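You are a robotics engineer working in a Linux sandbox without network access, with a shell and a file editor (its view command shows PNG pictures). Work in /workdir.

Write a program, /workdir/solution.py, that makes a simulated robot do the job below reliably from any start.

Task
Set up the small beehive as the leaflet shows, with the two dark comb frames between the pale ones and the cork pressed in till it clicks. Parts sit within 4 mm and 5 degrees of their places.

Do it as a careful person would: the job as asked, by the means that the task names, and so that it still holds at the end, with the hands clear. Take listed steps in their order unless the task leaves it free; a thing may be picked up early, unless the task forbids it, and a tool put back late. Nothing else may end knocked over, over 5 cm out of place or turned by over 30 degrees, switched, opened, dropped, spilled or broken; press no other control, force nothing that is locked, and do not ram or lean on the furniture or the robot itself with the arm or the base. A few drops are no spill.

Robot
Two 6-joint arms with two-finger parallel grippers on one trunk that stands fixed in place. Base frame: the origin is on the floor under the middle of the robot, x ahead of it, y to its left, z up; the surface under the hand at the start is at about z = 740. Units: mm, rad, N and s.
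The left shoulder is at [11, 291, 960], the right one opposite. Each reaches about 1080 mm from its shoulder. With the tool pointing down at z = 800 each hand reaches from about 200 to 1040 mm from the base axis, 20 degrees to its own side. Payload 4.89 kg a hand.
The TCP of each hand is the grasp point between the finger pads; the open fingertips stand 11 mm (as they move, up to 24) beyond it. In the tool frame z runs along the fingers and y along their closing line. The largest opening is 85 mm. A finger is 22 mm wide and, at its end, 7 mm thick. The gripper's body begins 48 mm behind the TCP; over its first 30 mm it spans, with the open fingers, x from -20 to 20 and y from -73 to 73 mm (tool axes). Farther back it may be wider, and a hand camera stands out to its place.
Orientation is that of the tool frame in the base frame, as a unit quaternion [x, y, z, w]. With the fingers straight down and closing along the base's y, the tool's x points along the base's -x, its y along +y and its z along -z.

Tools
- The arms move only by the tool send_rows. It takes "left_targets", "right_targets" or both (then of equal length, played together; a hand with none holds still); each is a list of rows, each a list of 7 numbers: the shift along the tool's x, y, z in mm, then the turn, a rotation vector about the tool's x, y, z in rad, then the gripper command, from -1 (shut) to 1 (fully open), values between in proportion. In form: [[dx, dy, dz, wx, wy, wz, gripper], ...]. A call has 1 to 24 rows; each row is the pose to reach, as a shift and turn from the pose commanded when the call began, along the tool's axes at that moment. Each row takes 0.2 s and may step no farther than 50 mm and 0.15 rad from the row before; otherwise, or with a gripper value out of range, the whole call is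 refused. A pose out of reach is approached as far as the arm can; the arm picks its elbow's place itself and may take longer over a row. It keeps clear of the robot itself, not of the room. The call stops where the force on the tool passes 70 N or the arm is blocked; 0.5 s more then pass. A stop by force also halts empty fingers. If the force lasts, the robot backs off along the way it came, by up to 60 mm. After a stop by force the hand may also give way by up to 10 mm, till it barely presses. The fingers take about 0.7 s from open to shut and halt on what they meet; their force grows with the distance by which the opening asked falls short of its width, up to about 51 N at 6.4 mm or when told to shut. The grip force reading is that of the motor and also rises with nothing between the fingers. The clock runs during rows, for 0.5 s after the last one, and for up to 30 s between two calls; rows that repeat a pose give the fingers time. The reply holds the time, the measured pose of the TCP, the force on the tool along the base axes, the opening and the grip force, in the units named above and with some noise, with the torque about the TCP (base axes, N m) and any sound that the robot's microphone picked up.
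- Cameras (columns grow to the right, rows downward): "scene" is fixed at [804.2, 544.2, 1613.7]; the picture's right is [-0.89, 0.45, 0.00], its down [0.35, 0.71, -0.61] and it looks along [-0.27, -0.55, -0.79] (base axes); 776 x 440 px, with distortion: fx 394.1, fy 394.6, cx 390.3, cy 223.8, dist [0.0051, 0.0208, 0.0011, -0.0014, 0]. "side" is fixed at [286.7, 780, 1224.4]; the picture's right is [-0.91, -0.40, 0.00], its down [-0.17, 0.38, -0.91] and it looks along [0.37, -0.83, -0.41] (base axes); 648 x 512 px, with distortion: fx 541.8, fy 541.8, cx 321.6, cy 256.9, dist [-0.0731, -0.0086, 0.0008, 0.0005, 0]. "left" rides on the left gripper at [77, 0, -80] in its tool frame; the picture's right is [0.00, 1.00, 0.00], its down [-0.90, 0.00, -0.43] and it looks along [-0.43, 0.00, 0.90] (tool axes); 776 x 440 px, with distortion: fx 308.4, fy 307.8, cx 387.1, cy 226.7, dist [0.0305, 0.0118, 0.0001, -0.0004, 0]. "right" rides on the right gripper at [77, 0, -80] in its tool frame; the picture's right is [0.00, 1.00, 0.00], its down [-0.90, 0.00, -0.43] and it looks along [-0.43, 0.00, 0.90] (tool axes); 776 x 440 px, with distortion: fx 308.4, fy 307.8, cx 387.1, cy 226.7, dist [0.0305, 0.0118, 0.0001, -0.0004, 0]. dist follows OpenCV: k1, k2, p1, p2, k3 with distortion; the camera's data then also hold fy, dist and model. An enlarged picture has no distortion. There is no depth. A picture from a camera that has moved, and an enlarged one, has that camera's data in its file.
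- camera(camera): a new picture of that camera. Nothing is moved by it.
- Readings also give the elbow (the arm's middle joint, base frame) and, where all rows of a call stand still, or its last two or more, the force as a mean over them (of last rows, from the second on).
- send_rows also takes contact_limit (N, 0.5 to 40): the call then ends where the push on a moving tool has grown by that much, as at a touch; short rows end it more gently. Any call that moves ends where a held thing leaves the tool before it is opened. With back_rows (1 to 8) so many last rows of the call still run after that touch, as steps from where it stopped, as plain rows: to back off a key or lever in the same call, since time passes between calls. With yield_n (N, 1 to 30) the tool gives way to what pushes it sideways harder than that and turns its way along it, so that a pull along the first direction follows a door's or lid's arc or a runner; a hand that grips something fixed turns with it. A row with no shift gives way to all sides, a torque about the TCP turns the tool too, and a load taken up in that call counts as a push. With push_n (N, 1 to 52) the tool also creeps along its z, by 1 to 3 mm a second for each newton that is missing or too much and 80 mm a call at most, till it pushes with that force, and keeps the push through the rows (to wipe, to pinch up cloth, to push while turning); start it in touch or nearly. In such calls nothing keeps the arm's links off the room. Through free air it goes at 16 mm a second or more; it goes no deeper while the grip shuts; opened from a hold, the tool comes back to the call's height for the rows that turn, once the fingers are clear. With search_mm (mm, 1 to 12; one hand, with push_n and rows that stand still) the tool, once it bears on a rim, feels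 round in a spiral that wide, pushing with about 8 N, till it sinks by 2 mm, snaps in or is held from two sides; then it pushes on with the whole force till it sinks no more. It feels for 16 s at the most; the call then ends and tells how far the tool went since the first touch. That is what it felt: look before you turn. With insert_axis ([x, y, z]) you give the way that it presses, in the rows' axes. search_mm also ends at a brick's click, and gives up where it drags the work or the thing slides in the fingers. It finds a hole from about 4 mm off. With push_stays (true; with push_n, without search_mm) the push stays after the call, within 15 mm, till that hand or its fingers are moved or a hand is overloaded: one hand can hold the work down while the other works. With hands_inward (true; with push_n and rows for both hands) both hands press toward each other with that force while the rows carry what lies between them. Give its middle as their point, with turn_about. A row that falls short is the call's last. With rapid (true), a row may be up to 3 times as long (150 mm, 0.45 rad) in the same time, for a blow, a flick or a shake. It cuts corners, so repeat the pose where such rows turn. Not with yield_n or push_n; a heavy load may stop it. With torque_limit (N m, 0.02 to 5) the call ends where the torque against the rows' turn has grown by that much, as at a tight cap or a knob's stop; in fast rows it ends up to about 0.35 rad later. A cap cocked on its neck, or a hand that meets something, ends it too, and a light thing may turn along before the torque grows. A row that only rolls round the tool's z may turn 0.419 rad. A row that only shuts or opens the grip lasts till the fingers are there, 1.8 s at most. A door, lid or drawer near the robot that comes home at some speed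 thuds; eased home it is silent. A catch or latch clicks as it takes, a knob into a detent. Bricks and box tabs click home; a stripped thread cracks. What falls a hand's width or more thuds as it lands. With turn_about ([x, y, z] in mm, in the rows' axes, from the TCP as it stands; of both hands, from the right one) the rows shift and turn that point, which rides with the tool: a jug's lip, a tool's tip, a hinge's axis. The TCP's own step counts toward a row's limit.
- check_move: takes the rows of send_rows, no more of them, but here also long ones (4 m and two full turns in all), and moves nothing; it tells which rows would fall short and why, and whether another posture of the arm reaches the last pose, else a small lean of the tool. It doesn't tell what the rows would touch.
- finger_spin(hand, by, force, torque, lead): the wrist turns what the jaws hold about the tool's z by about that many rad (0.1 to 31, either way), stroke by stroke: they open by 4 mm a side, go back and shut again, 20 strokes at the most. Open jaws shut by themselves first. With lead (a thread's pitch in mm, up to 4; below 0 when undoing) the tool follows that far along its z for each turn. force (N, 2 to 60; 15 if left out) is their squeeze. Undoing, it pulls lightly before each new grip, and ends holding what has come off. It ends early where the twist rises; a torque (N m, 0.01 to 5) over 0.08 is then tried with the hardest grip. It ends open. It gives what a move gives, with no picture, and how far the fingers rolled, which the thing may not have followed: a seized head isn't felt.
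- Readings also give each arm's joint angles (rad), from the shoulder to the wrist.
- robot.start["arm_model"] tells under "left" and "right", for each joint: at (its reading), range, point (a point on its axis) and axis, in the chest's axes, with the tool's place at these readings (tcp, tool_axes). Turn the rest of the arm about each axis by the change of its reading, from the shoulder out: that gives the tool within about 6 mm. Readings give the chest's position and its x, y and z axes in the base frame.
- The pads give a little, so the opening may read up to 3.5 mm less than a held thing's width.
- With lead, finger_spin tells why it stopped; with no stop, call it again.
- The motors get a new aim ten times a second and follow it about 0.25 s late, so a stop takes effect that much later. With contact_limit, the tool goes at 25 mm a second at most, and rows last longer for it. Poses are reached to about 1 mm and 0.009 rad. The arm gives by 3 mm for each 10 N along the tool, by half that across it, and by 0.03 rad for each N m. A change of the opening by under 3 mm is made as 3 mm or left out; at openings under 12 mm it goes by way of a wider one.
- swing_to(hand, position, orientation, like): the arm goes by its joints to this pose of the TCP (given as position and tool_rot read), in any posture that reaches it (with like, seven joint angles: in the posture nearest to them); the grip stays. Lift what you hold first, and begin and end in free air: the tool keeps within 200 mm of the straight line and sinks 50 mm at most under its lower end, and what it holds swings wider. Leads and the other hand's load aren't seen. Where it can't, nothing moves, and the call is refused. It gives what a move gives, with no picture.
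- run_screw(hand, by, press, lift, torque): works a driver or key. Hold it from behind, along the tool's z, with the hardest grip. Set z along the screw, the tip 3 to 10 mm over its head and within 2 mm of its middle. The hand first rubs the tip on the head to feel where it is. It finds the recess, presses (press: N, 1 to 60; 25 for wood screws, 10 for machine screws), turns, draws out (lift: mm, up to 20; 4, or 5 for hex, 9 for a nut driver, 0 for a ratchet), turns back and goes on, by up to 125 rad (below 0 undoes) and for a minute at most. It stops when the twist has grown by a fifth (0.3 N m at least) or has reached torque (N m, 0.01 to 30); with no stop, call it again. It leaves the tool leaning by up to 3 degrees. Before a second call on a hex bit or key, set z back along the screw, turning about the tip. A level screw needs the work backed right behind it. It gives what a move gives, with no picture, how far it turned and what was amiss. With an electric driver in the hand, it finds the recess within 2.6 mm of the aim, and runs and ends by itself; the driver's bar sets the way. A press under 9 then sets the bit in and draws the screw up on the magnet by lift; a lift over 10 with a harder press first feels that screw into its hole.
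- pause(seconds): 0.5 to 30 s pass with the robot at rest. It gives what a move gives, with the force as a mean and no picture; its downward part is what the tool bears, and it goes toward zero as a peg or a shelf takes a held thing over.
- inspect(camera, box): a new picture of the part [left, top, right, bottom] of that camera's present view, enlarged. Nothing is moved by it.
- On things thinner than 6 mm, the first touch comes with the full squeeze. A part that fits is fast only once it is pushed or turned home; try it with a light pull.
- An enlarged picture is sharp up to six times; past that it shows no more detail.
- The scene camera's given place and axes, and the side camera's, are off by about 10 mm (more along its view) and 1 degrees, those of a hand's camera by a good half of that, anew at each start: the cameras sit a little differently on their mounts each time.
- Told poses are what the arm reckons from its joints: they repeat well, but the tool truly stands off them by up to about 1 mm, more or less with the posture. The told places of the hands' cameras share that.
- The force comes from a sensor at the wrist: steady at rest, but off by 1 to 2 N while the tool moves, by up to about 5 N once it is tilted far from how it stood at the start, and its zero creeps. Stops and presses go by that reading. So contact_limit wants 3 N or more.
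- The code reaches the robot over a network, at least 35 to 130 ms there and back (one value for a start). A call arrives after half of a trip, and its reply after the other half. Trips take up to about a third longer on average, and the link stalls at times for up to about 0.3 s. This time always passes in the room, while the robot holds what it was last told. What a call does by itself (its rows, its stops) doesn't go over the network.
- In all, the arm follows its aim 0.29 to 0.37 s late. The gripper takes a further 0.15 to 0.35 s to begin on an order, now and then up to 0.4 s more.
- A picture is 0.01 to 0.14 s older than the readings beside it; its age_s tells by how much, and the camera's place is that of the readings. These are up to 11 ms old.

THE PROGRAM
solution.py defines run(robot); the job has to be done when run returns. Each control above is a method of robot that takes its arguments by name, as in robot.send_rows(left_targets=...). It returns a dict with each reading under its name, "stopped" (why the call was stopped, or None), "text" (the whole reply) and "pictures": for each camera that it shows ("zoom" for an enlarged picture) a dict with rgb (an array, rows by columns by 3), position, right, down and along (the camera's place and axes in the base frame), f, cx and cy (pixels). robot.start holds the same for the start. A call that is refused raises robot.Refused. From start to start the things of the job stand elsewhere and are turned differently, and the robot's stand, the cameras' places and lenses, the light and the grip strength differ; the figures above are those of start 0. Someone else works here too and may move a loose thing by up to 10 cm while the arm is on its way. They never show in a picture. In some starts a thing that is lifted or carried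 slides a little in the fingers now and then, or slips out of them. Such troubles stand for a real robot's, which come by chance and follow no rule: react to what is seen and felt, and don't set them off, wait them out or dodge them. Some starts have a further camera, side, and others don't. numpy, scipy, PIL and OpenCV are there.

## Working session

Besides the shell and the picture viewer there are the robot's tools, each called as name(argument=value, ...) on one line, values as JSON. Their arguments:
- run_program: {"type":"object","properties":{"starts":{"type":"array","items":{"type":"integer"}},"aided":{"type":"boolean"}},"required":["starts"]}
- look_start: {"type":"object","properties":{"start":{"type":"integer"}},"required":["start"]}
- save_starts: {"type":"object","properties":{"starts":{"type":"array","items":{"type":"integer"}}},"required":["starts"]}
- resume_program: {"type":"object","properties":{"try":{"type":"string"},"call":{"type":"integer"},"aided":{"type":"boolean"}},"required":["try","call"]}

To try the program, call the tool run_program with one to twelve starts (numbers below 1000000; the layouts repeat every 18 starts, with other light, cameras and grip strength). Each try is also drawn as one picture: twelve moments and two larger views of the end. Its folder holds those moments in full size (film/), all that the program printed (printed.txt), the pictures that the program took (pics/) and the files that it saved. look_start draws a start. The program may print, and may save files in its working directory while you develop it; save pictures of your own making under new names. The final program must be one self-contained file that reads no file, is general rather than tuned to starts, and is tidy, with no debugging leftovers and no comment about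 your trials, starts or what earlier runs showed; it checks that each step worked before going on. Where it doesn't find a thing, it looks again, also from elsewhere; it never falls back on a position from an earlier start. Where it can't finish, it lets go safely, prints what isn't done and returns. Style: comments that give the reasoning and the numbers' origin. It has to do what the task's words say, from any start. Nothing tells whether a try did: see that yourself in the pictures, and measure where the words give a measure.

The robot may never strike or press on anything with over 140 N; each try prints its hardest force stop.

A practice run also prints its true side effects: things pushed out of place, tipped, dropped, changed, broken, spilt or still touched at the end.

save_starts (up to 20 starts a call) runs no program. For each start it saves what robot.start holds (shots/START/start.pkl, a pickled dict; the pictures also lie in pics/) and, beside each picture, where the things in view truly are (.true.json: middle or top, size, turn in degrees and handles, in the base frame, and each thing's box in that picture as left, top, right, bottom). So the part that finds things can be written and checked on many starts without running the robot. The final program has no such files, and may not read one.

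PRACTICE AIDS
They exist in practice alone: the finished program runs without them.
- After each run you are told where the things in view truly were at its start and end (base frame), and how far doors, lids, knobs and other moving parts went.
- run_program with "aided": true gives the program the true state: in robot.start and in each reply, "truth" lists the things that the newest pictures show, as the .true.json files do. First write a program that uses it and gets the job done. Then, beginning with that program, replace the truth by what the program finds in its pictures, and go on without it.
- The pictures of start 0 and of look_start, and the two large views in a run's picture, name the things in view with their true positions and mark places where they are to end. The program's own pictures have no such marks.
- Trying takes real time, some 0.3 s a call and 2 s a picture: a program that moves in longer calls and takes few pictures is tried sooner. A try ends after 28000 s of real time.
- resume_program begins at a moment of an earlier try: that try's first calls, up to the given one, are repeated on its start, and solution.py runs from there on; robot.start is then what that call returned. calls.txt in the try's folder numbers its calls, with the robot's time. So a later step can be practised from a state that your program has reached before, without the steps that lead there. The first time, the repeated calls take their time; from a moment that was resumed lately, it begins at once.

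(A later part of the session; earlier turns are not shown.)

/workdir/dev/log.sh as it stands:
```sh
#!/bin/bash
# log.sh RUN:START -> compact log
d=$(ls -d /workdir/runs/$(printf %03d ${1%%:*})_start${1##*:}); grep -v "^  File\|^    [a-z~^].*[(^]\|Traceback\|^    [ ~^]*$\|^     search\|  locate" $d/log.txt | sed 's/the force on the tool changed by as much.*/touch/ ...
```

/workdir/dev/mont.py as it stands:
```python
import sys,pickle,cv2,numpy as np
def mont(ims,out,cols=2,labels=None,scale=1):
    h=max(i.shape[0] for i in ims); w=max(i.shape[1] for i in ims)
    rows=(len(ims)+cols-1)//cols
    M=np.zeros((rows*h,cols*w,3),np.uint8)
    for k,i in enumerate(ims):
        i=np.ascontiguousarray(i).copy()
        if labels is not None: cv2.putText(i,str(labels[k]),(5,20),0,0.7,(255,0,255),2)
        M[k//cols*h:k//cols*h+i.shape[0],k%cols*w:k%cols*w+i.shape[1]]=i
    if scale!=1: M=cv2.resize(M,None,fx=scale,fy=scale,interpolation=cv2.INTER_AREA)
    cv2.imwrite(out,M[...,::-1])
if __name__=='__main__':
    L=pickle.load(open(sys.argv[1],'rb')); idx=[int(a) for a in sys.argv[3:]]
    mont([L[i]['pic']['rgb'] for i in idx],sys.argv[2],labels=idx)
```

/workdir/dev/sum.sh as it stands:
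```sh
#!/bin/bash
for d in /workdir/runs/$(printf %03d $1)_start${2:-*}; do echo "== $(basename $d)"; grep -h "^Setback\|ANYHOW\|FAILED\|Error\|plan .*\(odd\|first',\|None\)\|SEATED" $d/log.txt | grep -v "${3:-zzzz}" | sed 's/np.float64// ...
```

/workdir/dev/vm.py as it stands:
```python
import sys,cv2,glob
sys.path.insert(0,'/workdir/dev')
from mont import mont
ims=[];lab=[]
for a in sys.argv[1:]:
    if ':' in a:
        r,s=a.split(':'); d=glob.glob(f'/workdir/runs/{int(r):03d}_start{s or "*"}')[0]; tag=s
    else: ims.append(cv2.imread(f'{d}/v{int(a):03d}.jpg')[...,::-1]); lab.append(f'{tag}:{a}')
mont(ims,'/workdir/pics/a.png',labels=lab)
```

```bash
cd /workdir && W=150 dev/sum.sh 20; tail -14 /tmp/mem.log; awk '/^Mem/{print $3}' /tmp/mem.log | sort -n | tail -1; dev/log.sh 20:33 | sed -n '/fetch second pale/,$p' | head -70
```

```text
== 020_start31
   SEATED first pale frame 0.62 [-0.11 -0.74 -0.1 ] [ 0.28 -0.5   0.09]
   SEATED second pale frame 0.74 [ 0.06 -0.46 -0.17] [ 0.58 -1.08  0.21]
   SEATED first dark frame 0.68 [ 0.54 -0.28 -1.02] [ 0.41 -0.85 -0.04]
   SEATED second dark frame 0.67 [ 0.18 -0.23 -0.3 ] [ 0.17 -1.55  0.16]
   SEATED feeder 0.92 [ 0.46 -0.   -0.75] [-0.28 -0.72 -0.08]
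   plan gate ('right', 'first', '(-0.9,14.3,43.0 h90.0 t79.5,2.5)', 40, 46, (0.42), 'lean', 26, 'room', (2.3))
   plan gate ('right', 'first', '(-2.3,14.5,46.7 h-90.0 t-8.4,125.7)', 40, 46, (0.68), 'lean', 15, 'room', (9.3))
   plan gate ('right', 'first', '(-2.3,14.5,46.7 h-90.0 t-8.4,125.7)', 40, 46, (0.68), 'lean', 15, 'room', (9.3))
   SEATED gate 0.89 [ 0.23 -0.16 -1.36] [-2.93 -0.27  0.16]
   SEATED crown board 0.93 [ 0.62  0.57 -0.02] [ 0.14 -0.02  0.  ]
   SEATED cork 0.9 [-0.01  0.73  0.45] [ 0.87 -0.47  0.1 ]
   SEATED roof 0.9 [-0.25  0.48  0.49] [ 0.02 -0.03  0.3 ]
== 020_start33
   ANYHOW [0, 1, 2, 3, 4, 5, 6, 7, 8, 9] q0.88 c0.88 [658.9  358.41 766.2 ] tilt 45 ('entrance gate', ([1.9 , 0.41, 0.2 ]), 45)
   ANYHOW [11, 12, 13] q0.98 c0.98 [658.17 358.16 766.25] tilt 45 ('entrance gate', ([1.17, 0.16, 0.25]), 45)
   SEATED first pale frame 0.81 [0.86 0.96 0.15] [ 0.16  1.27 -0.03]
Setback: the second pale frame slipped out of the fingers.
   ANYHOW [24, 25, 26] q0.69 c0.42 [ 529.48 -280.    796.34] tilt 164 ('comb frame', ([-80.52, -15.  ,  -1.66]), 0)
   ANYHOW [27, 28, 29] q0.65 c0.36 [ 537.68 -249.17  788.94] tilt 178 ('comb frame', ([-72.32,  15.83,  -9.06]), 0)
   plan second pale frame ('right', 'first', '(0.0,61.3,-1.1 h90.0 t40.0,0.0)', 16, 34, (0.19), 'lean', 40, 'room', (5.5))
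Setback: the second pale frame is not where it was.
   ANYHOW [32, 33, 34] q0.29 c0.25 [ 376.08 -439.42  791.83] tilt 7 ('crown board', ([-61.92, -96.42,  39.83]), 0)
   ANYHOW [32, 33, 34, 35, 36, 37] q0.43 c0.17 [621.51  59.45 798.23] tilt 88 ('hive box', ([ 42.51, 100.45,  -3.77]), 0)
   ANYHOW [38, 39, 40] q0.49 c0.23 [ 392.77 -262.62  809.14] tilt 33 ('crown board', ([-45.23,  80.38,  57.14]), 0)
   ANYHOW [35, 36, 37, 41, 42, 43] q0.17 c0.13 [ 486.97 -369.75  819.6 ] tilt 155 ('crown board', ([ 48.97, -26.75,  67.6 ]), 0)
   ANYHOW [41, 42, 43, 44, 45, 46] q0.82 c0.49 [ 616.7  -310.14  798.9 ] tilt 3 ('foundation frame', ([8.7 , 2.86, 0.9 ]), 0)
   ANYHOW [47, 48, 49] q0.27 c0.09 [ 393.26 -349.33  841.59] tilt 116 ('crown board', ([-44.74,  -6.33,  89.59]), 0)
   ANYHOW [44, 45, 46, 50, 51, 52] q0.21 c0.13 [ 481.29 -270.01  868.44] tilt 80 ('crown board', ([ 43.29,  72.99, 116.44]), 0)
   ANYHOW [50, 51, 52, 53, 54, 55] q0.19 c0.11 [ 521.09 -337.49  881.4 ] tilt 171 ('foundation frame', ([-86.91, -24.49,  83.4 ]), 0)
Setback: the second pale frame is not to be found.
   ANYHOW [56, 57, 58] q0.20 c0.15 [ 393.92 -412.15  820.9 ] tilt 98 ('crown board', ([-44.08, -69.15,  68.9 ]), 0)
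   ANYHOW [56, 57, 58, 59, 60, 61] q0.74 c0.56 [ 616.69 -299.3   795.6 ] tilt 15 ('foundation frame', ([ 8.69, 13.7 , -2.4 ]), 0)
   ANYHOW [62, 63, 64] q0.32 c0.12 [ 413.05 -398.65  823.8 ] tilt 96 ('crown board', ([-24.95, -55.65,  71.8 ]), 0)
   ANYHOW [59, 60, 61, 65, 66, 67] q0.08 c0.08 [ 441.62 -446.75  815.18] tilt 42 ('crown board', ([   3.62, -103.75,   63.18]), 0)
   ANYHOW [65, 66, 67, 68, 69, 70] q0.81 c0.49 [ 616.8  -309.89  798.93] tilt 4 ('foundation frame', ([8.8 , 3.11, 0.93]), 0)
   ANYHOW [71, 72, 73] q0.30 c0.11 [ 397.31 -347.7   837.59] tilt 96 ('crown board', ([-40.69,  -4.7 ,  85.59]), 0)
   ANYHOW [68, 69, 70, 74, 75, 76] q0.40 c0.12 [ 375.36 -388.1   796.17] tilt 12 ('crown board', ([-62.64, -45.1 ,  44.17]), 0)
Setback: the right arm fell short.
   ANYHOW [78, 79, 80] q0.29 c0.29 [ 383.02 -338.09  798.  ] tilt 173 ('crown board', ([-54.98,   4.91,  46.  ]), 0)
   ANYHOW [78, 79, 80, 81, 82, 83] q0.38 c0.21 [603.1   65.07 815.64] tilt 60 ('hive box', ([ 24.1 , 106.07,  13.64]), 0)
   ANYHOW [84, 85, 86] q0.36 c0.14 [ 373.12 -321.36  807.36] tilt 26 ('crown board', ([-64.88,  21.64,  55.36]), 0)
   ANYHOW [81, 82, 83, 87, 88, 89] q0.21 c0.20 [ 466.68 -426.92  822.48] tilt 149 ('crown board', ([ 28.68, -83.92,  70.48]), 0)
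   ANYHOW [87, 88, 89, 90, 91, 92] q0.82 c0.49 [ 616.71 -310.2   798.76] tilt 3 ('foundation frame', ([8.71, 2.8 , 0.76]), 0)
   ANYHOW [93, 94, 95] q0.63 c0.23 [ 379.19 -337.97  824.08] tilt 161 ('crown board', ([-58.81,   5.03,  72.08]), 0)
   ANYHOW [90, 91, 92, 96, 97, 98] q0.57 c0.17 [ 339.6  -486.45  655.98] tilt 58 ('crown board', ([ -98.4 , -143.45,  -96.02]), 0)
   ANYHOW [99, 100, 101] q0.24 c0.11 [ 475.77 -379.75  808.64] tilt 77 ('crown board', ([ 37.77, -36.75,  56.64]), 0)
   ANYHOW [96, 97, 98, 102, 103, 104] q1.00 c0.15 [ 429.84 -459.52  701.73] tilt 156 ('crown board', ([  -8.16, -116.52,  -50.27]), 0)
   ANYHOW [105, 106, 107] q0.16 c0.04 [ 573.95 -593.95  824.17] tilt 128 ('comb frame', ([ -36.05, -228.95,   26.17]), 0)
Setback: the second pale frame is not to be found.
   ANYHOW [108, 109, 110] q0.29 c0.18 [ 680.73 -225.01  851.39] tilt 75 ('comb frame', ([70.73, 39.99, 53.39]), 0)
   ANYHOW [108, 109, 110, 111, 112, 113] q0.74 c0.52 [ 616.1  -299.37  795.43] tilt 15 ('foundation frame', ([ 8.1 , 13.63, -2.57]), 0)
   ANYHOW [114, 115, 116] q0.27 c0.15 [ 450.28 -430.71  805.26] tilt 168 ('crown board', ([ 12.28, -87.71,  53.26]), 0)
   ANYHOW [111, 112, 113, 117, 118, 119] q0.21 c0.20 [ 481.28 -384.83  818.83] tilt 151 ('crown board', ([ 43.28, -41.83,  66.83]), 0)
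   ANYHOW [117, 118, 119, 120, 121, 122] q0.81 c0.48 [ 616.8  -310.33  798.83] tilt 3 ('foundation frame', ([8.8 , 2.67, 0.83]), 0)
   ANYHOW [123, 124, 125] q0.32 c0.16 [ 409.41 -422.19  785.22] tilt 24 ('crown board', ([-28.59, -79.19,  33.22]), 0)
   ANYHOW [120, 121, 122, 126, 127, 128] q0.26 c0.15 [ 495.2  -257.75  867.61] tilt 34 ('comb frame', ([-114.8 ,    7.25,   69.61]), 0)
   ANYHOW [126, 127, 128, 129, 130, 131] q0.30 c0.20 [ 518.46 -302.98  845.79] tilt 123 ('foundation frame', ([-89.54,  10.02,  47.79]), 0)
Setback: the second pale frame is not to be found.
   ANYHOW [132, 133, 134] q0.30 c0.30 [ 384.1  -347.45  818.65] tilt 154 ('crown board', ([-53.9 ,  -4.45,  66.65]), 0)
   ANYHOW [132, 133, 134, 135, 136, 137] q0.68 c0.25 [500.41 -29.81 806.32] tilt 1 ('foundation frame', ([1.41, 0.19, 0.32]), 0)
   ANYHOW [138, 139, 140] q0.76 c0.33 [ 601.76 -320.67  807.07] tilt 17 ('foundation frame', ([-6.24, -7.67,  9.07]), 0)
Setback: the grip on the second pale frame is 24 mm wide.
   ANYHOW [143, 144, 145] q0.16 c0.08 [ 382.78 -378.28  810.82] tilt 81 ('crown board', ([-55.22, -35.28,  58.82]), 0)
   ANYHOW [143, 144, 145, 146, 147, 148] q0.85 c0.47 [ 615.97 -317.22  799.18] tilt 4 ('foundation frame', ([ 7.97, -3.22,  1.18]), 0)
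   ANYHOW [149, 150, 151] q0.69 c0.54 [ 528.72 -279.96  800.67] tilt 171 ('comb frame', ([-81.28, -14.96,   2.67]), 0)
   plan second pale frame None
   plan second pale frame None
Setback: no arm can take the second pale frame as it lies.
== 020_start34
   SEATED first pale frame 0.83 [0.14 0.15 0.18] [0.25 0.16 0.25]
   SEATED second pale frame 0.78 [-0.16  0.37 -0.31] [ 0.19 -0.06  0.07]
   SEATED first dark frame 0.7 [0.35 0.41 0.06] [-0.08  0.01  0.09]
   SEATED second dark frame 0.66 [0.06 0.22 0.04] [-0.22  0.44 -0.3 ]
   SEATED feeder 0.9 [ 1.19  0.49 -1.22] [ 0.44 -1.07 -0.01]
   plan gate ('right', 'first', '(0.0,11.1,41.6 h-90.0 t0.0,-143.3)', 40, 58, (0.0), 'lean', 0, 'room', 40)
   SEATED gate 0.88 [-0.09 -0.49 -0.28] [ 1.37 -0.72 -0.52]
Setback: the crown board is not where it was.
   ANYHOW [72, 73, 74] q0.97 c0.97 [ 506.95 -327.26  751.24] tilt 1 ('crown board', ([-0.05, -0.26, -0.76]), 0)
   ANYHOW [75, 76, 77] q0.86 c0.81 [ 507.25 -327.57  751.75] tilt 0 ('crown board', ([ 0.25, -0.57, -0.25]), 0)
   SEATED crown board 0.95 [-0.3  -0.07 -0.18] [-0.03 -0.12 -0.01]
   SEATED cork 0.89 [ 0.15 -0.02  0.31] [-0.42  0.22  0.02]
   SEATED roof 0.97 [0.94 0.5  0.68] [-0.1   0.05  0.22]
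== 020_start35
   SEATED first pale frame 0.77 [ 0.1  -1.74  0.37] [-0.06 -2.1   0.01]
   SEATED second pale frame 0.93 [0.46 0.06 0.12] [-0.01  0.96 -0.02]
   SEATED first dark frame 0.93 [-0.31  0.26 -0.22] [-0.04 -1.15 -0.16]
   SEATED second dark frame 0.9 [-0.48 -1.1  -0.68] [ 0.51  0.03 -0.3 ]
   SEATED feeder 0.81 [-0.4  -0.21 -0.43] [0.36 0.68 0.28]
   plan gate ('left', 'first', '(0.0,11.1,41.6 h90.0 t0.0,143.3)', 40, 58, (0.0), 'lean', 0, 'room', 40)
   SEATED gate 0.95 [-0.26 -0.36 -0.05] [ 0.24 -0.8   0.03]
   SEATED crown board 1.0 [ 0.38 -0.21 -0.2 ] [-0.11  0.05  0.05]
Setback: the cork catches 12 mm above its seat.
Setback: the cork catches 12 mm above its seat.
   SEATED cork 0.91 [ 0.13 -0.02 -0.34] [-0.58 -0.79  0.15]
   SEATED roof 0.83 [ 0.33 -0.24  1.06] [-0.22  0.03  0.32]
  RSS CMD
15232 /process_api --firecracker-init --addr 0.0.0.0:2024 --max-ws-buffer-size 32768 --block-local-connections --log-vso
 4192 sh -c while true; do date +%T; free -m | sed -n 2p; ps -eo rss,cmd --sort=-rss | head -6 | cut -c1-120; sleep 60; 
10:37:53
Mem:            3984         361        3587          13         266        3623
  RSS CMD
15540 /process_api --firecracker-init --addr 0.0.0.0:2024 --max-ws-buffer-size 32768 --block-local-connections --log-vso
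 4192 sh -c while true; do date +%T; free -m | sed -n 2p; ps -eo rss,cmd --sort=-rss | head -6 | cut -c1-120; sleep 60; 
 3928 ps -eo rss,cmd --sort=-rss
3421
[57 t173] fetch second pale frame
   plan second pale frame ('right', 'plain', '(0.0,0.0,98.2 h90.0 t0.0,180.0)', 22, 40, np.float64(0.0), 'lean', 0, 'room', np.float64(6.7))
[57 t173] close_in right second pale frame 
[57 t173] go right (609.7,-314.9,961.4 h-179.9 t180.0,0.3)
     v22 PALE_FRAME q0.97 n115 c0.77 moved 0.7mm 0.1deg (609.1,-315.3,753.4 h90.1 t-0.0,0.0)
     v23 PALE_FRAME q1.00 n118 c0.79 moved 1.4mm 0.2deg (610.2,-315.3,752.4 h90.1 t-0.0,0.2)
     #63 right {'cl': 6} rows 8 asked [ 0.06  0.14 28.04] at [610.4, -315.0, 850.7] F [1.1, -0.6, 0.3] T [0.06, 0.14, 0.01] w 39.6   
     #65 right {} rows 6 asked [   0.35   -0.05 -125.14] at [609.9, -314.8, 971.5] F [0.8, -0.5, 0.2] T [0.05, 0.12, 0.0] w 0.0 STOP stopped in row 5 (right hand): the held thing left the to
Setback: the second pale frame slipped out of the fingers.
[65 t187] recover second pale frame
[68 t192] find_again second pale frame
[68 t192] go right (560.0,-445.0,1054.0 h180.0 t-180.0,0.0)
[70 t194] go right (450.0,-315.0,1054.0 h180.0 t-180.0,0.0)
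[72 t197] go right (560.0,-185.0,1054.0 h180.0 t-180.0,0.0)
[74 t199] locate_anyhow second pale frame 
   ANYHOW [24, 25, 26] q0.69 c0.42 [ 529.48 -280.    796.34] tilt 164 ('comb frame', array([-80.52, -15.  ,  -1.66]), 0)
[74 t199] go right (479.5,-410.0,986.3 h180.0 t-180.0,0.0)
[76 t210] go right (369.5,-280.0,986.3 h180.0 t-180.0,0.0)
[78 t212] go right (479.5,-150.0,986.3 h180.0 t-180.0,0.0)
   ANYHOW [27, 28, 29] q0.65 c0.36 [ 537.68 -249.17  788.94] tilt 178 ('comb frame', array([-72.32,  15.83,  -9.06]), 0)
[80 t214] fetch second pale frame
   plan second pale frame ('right', 'first', '(0.0,61.3,-1.1 h90.0 t40.0,0.0)', 16, 34, np.float64(0.19), 'lean', 40, 'room', np.float64(5.5))
[80 t214] close_in right second pale frame 
[80 t214] go right (541.7,-380.8,920.6 h-91.5 t-3.2,-167.1)
     v30 FALLEN q0.51 n33 c0.13 moved 0.8mm 0.2deg (539.6,-249.5,834.6 h0.1 t179.8,0.3)
     v30 FALLEN q0.51 n33 c0.13 moved 0.9mm 0.2deg (539.6,-249.8,834.7 h0.1 t179.8,0.4)
     v30 FALLEN q0.58 n60 c0.26 moved 85.2mm 2.6deg (537.1,-334.2,834.6 h2.5 t179.6,8.0)
     v30 FALLEN q0.59 n39 c0.16 moved 7.0mm 0.1deg (539.5,-256.1,835.0 h0.0 t179.8,0.1)
     v31 FALLEN q0.00 n0 c0.00 moved 0.0mm 0.0deg (539.6,-249.5,834.6 h0.1 t179.8,0.3)
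     v31 FALLEN q0.00 n0 c0.00 moved 0.0mm 0.0deg (539.6,-249.5,834.6 h0.1 t179.8,0.3)
     v31 FALLEN q0.00 n0 c0.00 moved 2.6mm 0.1deg (537.0,-249.4,834.6 h0.2 t179.8,0.5)
     v31 FALLEN q0.00 n0 c0.00 moved 12.3mm 0.9deg (534.2,-238.4,834.5 h-0.8 t179.8,-2.4)
Setback: the second pale frame is not where it was.
[84 t236] recover second pale frame
[87 t243] find_again second pale frame
[87 t243] go right (488.1,-379.7,1054.0 h180.0 t-180.0,0.0)
[89 t247] go right (378.1,-249.7,1054.0 h180.0 t-180.0,0.0)
[91 t250] go right (488.1,-119.7,1054.0 h180.0 t-180.0,0.0)
[93 t252] locate_anyhow second pale frame 
   ANYHOW [32, 33, 34] q0.29 c0.25 [ 376.08 -439.42  791.83] tilt 7 ('crown board', array([-61.92, -96.42,  39.83]), 0)
[93 t252] go right (665.4,-193.1,1054.0 h-45.0 t127.3,-127.3)
[95 t269] go right (651.2,-362.8,1054.0 h-45.0 t127.3,-127.3)
[97 t271] go right (481.5,-376.9,1054.0 h-45.0 t127.3,-127.3)
[99 t273] locate_anyhow second pale frame 
   ANYHOW [32, 33, 34, 35, 36, 37] q0.43 c0.17 [621.51  59.45 798.23] tilt 88 ('hive box', array([ 42.51, 100.45,  -3.77]), 0)
[99 t273] go left (494.2,2.9,988.2 h135.0 t127.3,-127.3)
[99 t273] go right (450.0,-660.0,1150.0 h-120.0 t-90.0,-155.9)
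[102 t293] go left (508.4,172.6,988.2 h135.0 t127.3,-127.3)
[104 t295] go left (678.1,186.7,988.2 h135.0 t127.3,-127.3)
   ANYHOW [38, 39, 40] q0.49 c0.23 [ 392.77 -262.62  809.14] tilt 33 ('crown board', array([-45.23,  80.38,  57.14]), 0)
[106 t297] go left (600.0,470.0,1150.0 h90.0 t0.0,-180.0)
[108 t306] go right (600.0,-470.0,1150.0 h-90.0 t-0.0,-180.0)
[108 t306] go left (450.0,660.0,1150.0 h120.0 t90.0,-155.9)
[111 t311] go left (600.0,150.0,1150.0 h90.0 t0.0,-180.0)
[111 t311] go right (450.0,-660.0,1150.0 h-120.0 t-90.0,-155.9)
[114 t318] locate_anyhow second pale frame 
   ANYHOW [35, 36, 37, 41, 42, 43] q0.17 c0.13 [ 486.97 -369.75  819.6 ] tilt 155 ('crown board', array([ 48.97, -26.75,  67.6 ]), 0)
[114 t318] go right (600.0,-150.0,1150.0 h-90.0 t-0.0,-180.0)
[114 t318] go left (450.0,660.0,1150.0 h120.0 t90.0,-155.9)
[117 t340] go left (470.0,300.0,1150.0 h180.0 t-180.0,0.0)
[117 t340] go right (450.0,-660.0,1150.0 h-120.0 t-90.0,-155.9)
[120 t346] go right (470.0,-300.0,1150.0 h180.0 t-180.0,0.0)
[120 t346] go left (450.0,660.0,1150.0 h120.0 t90.0,-155.9)
[123 t352] locate_anyhow second pale frame 
   ANYHOW [41, 42, 43, 44, 45, 46] q0.82 c0.49 [ 616.7  -310.14  798.9 ] tilt 3 ('foundation frame', array([8.7 , 2.86, 0.9 ]), 0)
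[123 t352] go right (566.7,-440.1,988.9 h180.0 t-180.0,0.0)
[125 t367] go right (456.7,-310.1,988.9 h180.0 t-180.0,0.0)
[127 t369] go right (566.7,-180.1,988.9 h180.0 t-180.0,0.0)
   ANYHOW [47, 48, 49] q0.27 c0.09 [ 393.26 -349.33  841.59] tilt 116 ('crown board', array([-44.74,  -6.33,  89.59]), 0)
[129 t371] go left (700.0,350.0,1150.0 h180.0 t-180.0,0.0)
```

```bash
cd /workdir && python3 dev/vm.py 20:33 24 25 26 47 && grep -n "RSS" -A3 /tmp/mem.log | awk '{print $1,$2,$3,$4,$5}' | grep robot_link | tail -3; grep robot_link /tmp/mem.log | awk '{print $1}' | sort -n | tail -3;  sed -n 60,75p /tmp/mem.log
```

```text
996268
1000820
1029428
17984 /process_api --firecracker-init --addr 0.0.0.0:2024 --max-ws-buffer-size 32768 --block-local-connections --log-vso
10:05:52
Mem:            3984        1550        2204          13         458        2434
  RSS CMD
18248 /process_api --firecracker-init --addr 0.0.0.0:2024 --max-ws-buffer-size 32768 --block-local-connections --log-vso
10:06:52
Mem:            3984        1758        1985          13         469        2226
  RSS CMD
```

View /workdir/pics/a.png

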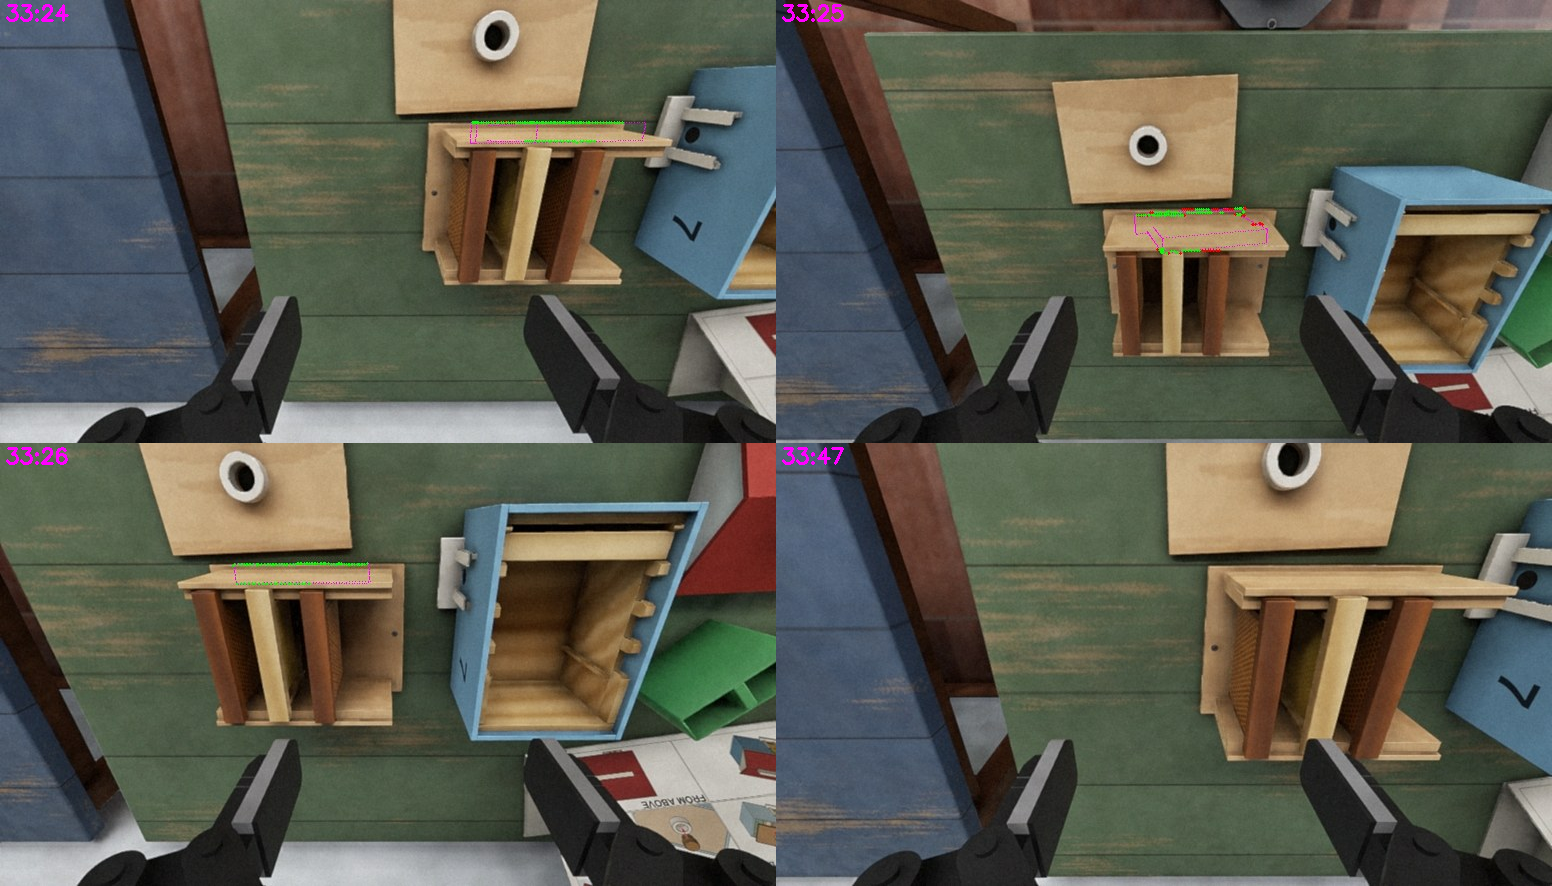

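```bash
cd /workdir && for d in runs/0{08,09,14,15,16,17,20}_*; do f=$d/log.txt; [ -f $f ] || f=$d/printed.txt; n=$(grep -c "left the to\|slipped out" $f); l=$(grep -m1 -B3 "left the to" $f | cut -c1-150 | tail -2 | tr '\n' '|'); echo "$(basename $d) $n $(grep -m2 'slipped out' $f | tr '\n' ' ') $l"; done | grep -v " 0  $" ; ls runs/020_start33 | head -20; cat dev/slides.py; python3 dev/slides.py 20; python3 dev/slides.py 16
```

```text
009_start13 3     raise Setback(f'the {lost.name} slipped out of the fingers') <run_path>.Setback: the feeder slipped out of the fingers  [139 t292] go left (549.2,-20.0,1011.1 h83.8 t19.5,178.9)|     #141 left {} rows 15 asked [205.41 -90.36  -3.16] at [676.0, 19.7, 1020.5] F [0.2, -0.1, 0.2] T [0.04, 0.03, -0.01] w 0.0 STOP stopped in row 6 (|
009_start14 3     raise Setback(f'the {lost.name} slipped out of the fingers') <run_path>.Setback: the feeder slipped out of the fingers       #134 left {'contact_limit': 6} rows 8 asked [ 0.08  0.09 28.12] at [775.3, 133.8, 847.3] F [-0.2, 0.2, 0.7] T [0.01, -0.04, 0.01] w 30.5   |     #136 left {} rows 4 asked [ -0.73  -0.06 -50.11] at [775.5, 133.7, 897.9] F [-0.1, 0.1, -0.9] T [0.03, -0.03, 0.01] w 0.0 STOP stopped in row 4 (|
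014_start0 2 Setback: the first pale frame slipped out of the fingers.       #35 right {'contact_limit': 6} rows 8 asked [-0.19  0.06 28.06] at [658.8, -314.6, 861.0] F [0.1, 0.0, 0.9] T [-0.02, 0.04, 0.0] w 40.4   |     #37 right {} rows 6 asked [  -0.27    0.29 -124.67] at [658.4, -314.5, 985.2] F [0.1, -0.1, 0.1] T [0.03, 0.01, -0.02] w 0.0 STOP stopped in row |
014_start13 2 Setback: the second pale frame slipped out of the fingers.       v28 BOX q1.00 n143 c0.89 moved 0.2mm 0.1deg (540.9,-92.2,739.6 h83.7 t0.0,-0.2)|     #78 right {'contact_limit': 5} rows 24 asked [ 0.25 -0.13 78.  ] at [543.5, -63.1, 926.2] F [-0.7, 0.7, 0.3] T [-0.1, -0.11, 0.0] w 0.0 STOP stop|
014_start14 4 Setback: the first dark frame slipped out of the fingers. Setback: the second dark frame slipped out of the fingers.       #89 right {'contact_limit': 6} rows 7 asked [ 0.09 -0.05 27.76] at [710.9, -264.7, 858.2] F [-0.5, 0.0, 0.9] T [0.0, -0.07, 0.02] w 39.5   |     #91 right {} rows 6 asked [  -0.48    0.12 -124.99] at [711.0, -264.6, 978.7] F [-0.3, -0.1, -0.1] T [0.01, -0.04, 0.01] w 0.0 STOP stopped in ro|
015_start15   
016_start21 2 Setback: the feeder slipped out of the fingers.       #129 right {'contact_limit': 6} rows 8 asked [-0.02 -0.05 28.2 ] at [694.1, 131.1, 840.6] F [-0.1, -0.1, 0.4] T [0.03, -0.03, 0.03] w 30.4   |     #131 right {} rows 4 asked [  0.09   0.05 -50.14] at [694.5, 131.2, 891.4] F [0.2, 0.7, -0.2] T [-0.11, 0.01, 0.0] w 0.0 STOP stopped in row 4 (r|
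016_start28 2 Setback: the first pale frame slipped out of the fingers.  [33 t107] go right (559.3,-19.0,1001.3 h-160.2 t-169.3,-60.9)|     #34 right {} rows 8 asked [ 48.29 195.02 -24.39] at [567.8, -53.7, 996.3] F [0.6, 0.6, 0.3] T [-0.09, 0.09, 0.02] w 0.0 STOP stopped in row 5 (ri|
020_start33 2 Setback: the second pale frame slipped out of the fingers.       #63 right {'contact_limit': 6} rows 8 asked [ 0.06  0.14 28.04] at [610.4, -315.0, 850.7] F [1.1, -0.6, 0.3] T [0.06, 0.14, 0.01] w 39.6   |     #65 right {} rows 6 asked [   0.35   -0.05 -125.14] at [609.9, -314.8, 971.5] F [0.8, -0.5, 0.2] T [0.05, 0.12, 0.0] w 0.0 STOP stopped in row 5 |
calls.txt
film
film.png
log.txt
pics
printed.txt
solution.py
state031.pkl
state041.pkl
state057.pkl
state080.pkl
state372.pkl
state400.pkl
v000.jpg
v000.pkl
v001.jpg
v001.pkl
v002.jpg
v002.pkl
v003.jpg
import sys,re,glob
for r in sys.argv[1:]:
  for d in sorted(glob.glob(f'/workdir/runs/{int(r):03d}_start*')):
    print('\n==',d.split('/')[-1],end='')
    for l in open(d+'/log.txt'):
        m=re.match(r'\[\d+ t(\d+)\] fetch (.*)',l)
        if m: print('\n  ',m[1],m[2],end=': '); z0=None
        m=re.match(r'   plan \w+ \((.*?),(.*?),(\S+) ',l)
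        if m: z0=float(m[3])
        if 'hand_over' in l: print('HAND',end=' '); z0=None
        m=re.match(r'     grasp \[(.*?)\] axis tilt \[(.*?)\]',l)
        if m:
            g=[float(x) for x in m[1].split()]; t=[float(x) for x in m[2].split()]
            if z0 is None or abs(g[2]-z0)>20: z0=g[2]
            print(f'{g[2]-z0:.1f}',end=' ' if abs(t[0])<2 else f'({t[0]:.0f}°) ')
        if l.startswith('Setback'): print('<'+l[9:].strip()+'>',end=' ')
print()

== 020_start31
   125 first pale frame: 0.0 -0.2 -0.3 -0.5 
   167 second pale frame: 0.0 -0.0 -0.1 -0.4 
   205 first dark frame: 0.0 -0.6 -1.1 -1.5 
   246 second dark frame: 0.0 0.2 -0.5 -1.4 
   285 feeder: 
== 016_start18
   62 first pale frame: 0.2 0.5 0.3 0.0 
   163 second pale frame: 1.0 0.4 0.6 0.4 
   239 first dark frame: 
== 016_start19
   141 first pale frame: 
== 016_start20
   63 first pale frame: 0.7 0.1 0.7 0.6 
   169 second pale frame: 1.6 0.8 0.2 0.5 
   254 first dark frame: 2.4 1.6 1.5 0.5 
   332 second dark frame: 1.1 0.5 -0.4 -0.5 
   382 feeder: 0.8 0.9 0.8 1.2 
   437 gate: -14.1(-49°) HAND 0.0(-50°) 0.0(-12°) -1.4(-12°) -2.0(-12°) 
   512 crown board: 0.2 -0.0 0.0 -0.1 -0.4 -0.1 
   568 cork: 0.8 1.2 0.3 
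   629 roof: <the roof is not where it was.> 
   648 roof: 0.4 0.3 
== 016_start21
   63 first pale frame: 1.1 1.1 1.5 0.8 
   167 second pale frame: 0.7 4.0 4.0 3.8 
   250 first dark frame: 1.2 1.3 1.2 0.4 
   324 second dark frame: 1.6 1.3 0.5 0.9 0.3 
   372 feeder: <the feeder slipped out of the fingers.> 
   402 feeder: 0.7 0.6 0.9 0.8 
   456 gate: 0.0(55°) HAND 0.0(55°) 0.0(-12°) -0.4(-12°) 0.1(-12°) 
   542 crown board: <the crown board is not where it was.> 
   579 crown board: 0.5 -0.2 0.3 
   626 cork: 0.1 0.1 -0.3 
   675 roof: 0.3 0.2 0.2 
== 016_start22
   64 first pale frame: 3.4 3.1 3.2 3.8 
   131 second pale frame: 1.3 5.8 6.9 6.9 5.7 
== 016_start23
   66 first pale frame: 0.9 1.0 0.6 0.7 
   168 second pale frame: 0.5 0.4 1.6 1.5 0.6 0.5 
   250 first dark frame: 
== 016_start24
== 016_start25
   66 first pale frame: 0.8 0.5 0.9 0.4 
   165 second pale frame: 0.9 2.0 2.1 0.9 0.8 
   249 first dark frame: 2.0 0.7 0.2 -1.2 -1.7 -1.4 -1.0 
   348 second dark frame: 1.2 -0.9 -1.5 -1.8 
   400 feeder: 0.0 0.2 0.1 0.1 
   451 gate: -14.4(-49°) HAND 0.0(-50°) 0.0(-13°) -1.6(-12°) -2.0(-12°) 
   534 crown board: -0.4 -0.9 -0.9 -1.2(3°) -0.9(3°) 
   589 cork: 0.6 0.6 0.7 0.8 
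   648 roof: 0.2 -0.2 0.0 
== 016_start26
   174 first pale frame: 0.3 0.6 0.7 0.0 
   251 second pale frame: 1.4 1.1 1.5 1.3 
   334 first dark frame: 1.4 0.9 1.2 0.8 
   380 second dark frame: 1.3 1.8 1.3 1.2 0.9 
   428 feeder: -0.2 0.5 0.3 0.3 
   482 gate: 0.0(-55°) HAND 0.0(-55°) 0.0(-12°) -1.5(-11°) -1.9(-12°) -1.9(-11°) 
   564 crown board: 1.1 0.8 0.6 0.4(-3°) 0.5(-3°) 
   608 cork: 0.8 0.6 0.2 
   668 roof: 0.1 -0.5 -0.1 
== 016_start27
   65 first pale frame: 2.1 0.1 3.4 3.1 2.2 
   137 second pale frame: 
== 016_start28
   64 first pale frame: 1.2 <the first pale frame slipped out of the fingers.> 
   142 first pale frame: 5.0 <the first pale frame slid in the fingers.> 
   217 first pale frame: 4.6 <the first pale frame slid in the fingers.> 
   285 first pale frame: 
== 016_start29
   62 first pale frame: 0.4 2.3 2.1 0.7 
   166 second pale frame: -0.4 1.6 1.5 1.0 
   248 first dark frame: 1.5 0.5 0.4 0.0 
   332 second dark frame: 1.5 1.3 2.0 1.8 
   379 feeder: 1.1 1.7 1.8 1.2 
   427 gate: 0.0(55°) HAND 0.0(55°) 0.0(-11°) -0.2(-12°) -0.2(-12°) 
   518 crown board: <no arm can take the crown board as it lies.> 
   532 crown board: <no arm can take the crown board as it lies.> 
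   537 crown board: <no arm can take the crown board as it lies.> 
   544 crown board: <no arm can take the crown board as it lies.> 
   550 crown board: <no arm can take the crown board as it lies.> 
   556 crown board: <no arm can take the crown board as it lies.> 
   561 crown board: <no arm can take the crown board as it lies.> 
   568 crown board: <no arm can take the crown board as it lies.> grep: runs/015_start15/printed.txt: No such file or directory
grep: runs/015_start15/printed.txt: No such file or directory
grep: runs/015_start15/printed.txt: No such file or directory
Traceback (most recent call last):
  File "/workdir/dev/slides.py", line 9, in <module>
    if m: z0=float(m[3])
             ~~~~~^^^^^^
ValueError: could not convert string to float: '0.0,100.5'
```

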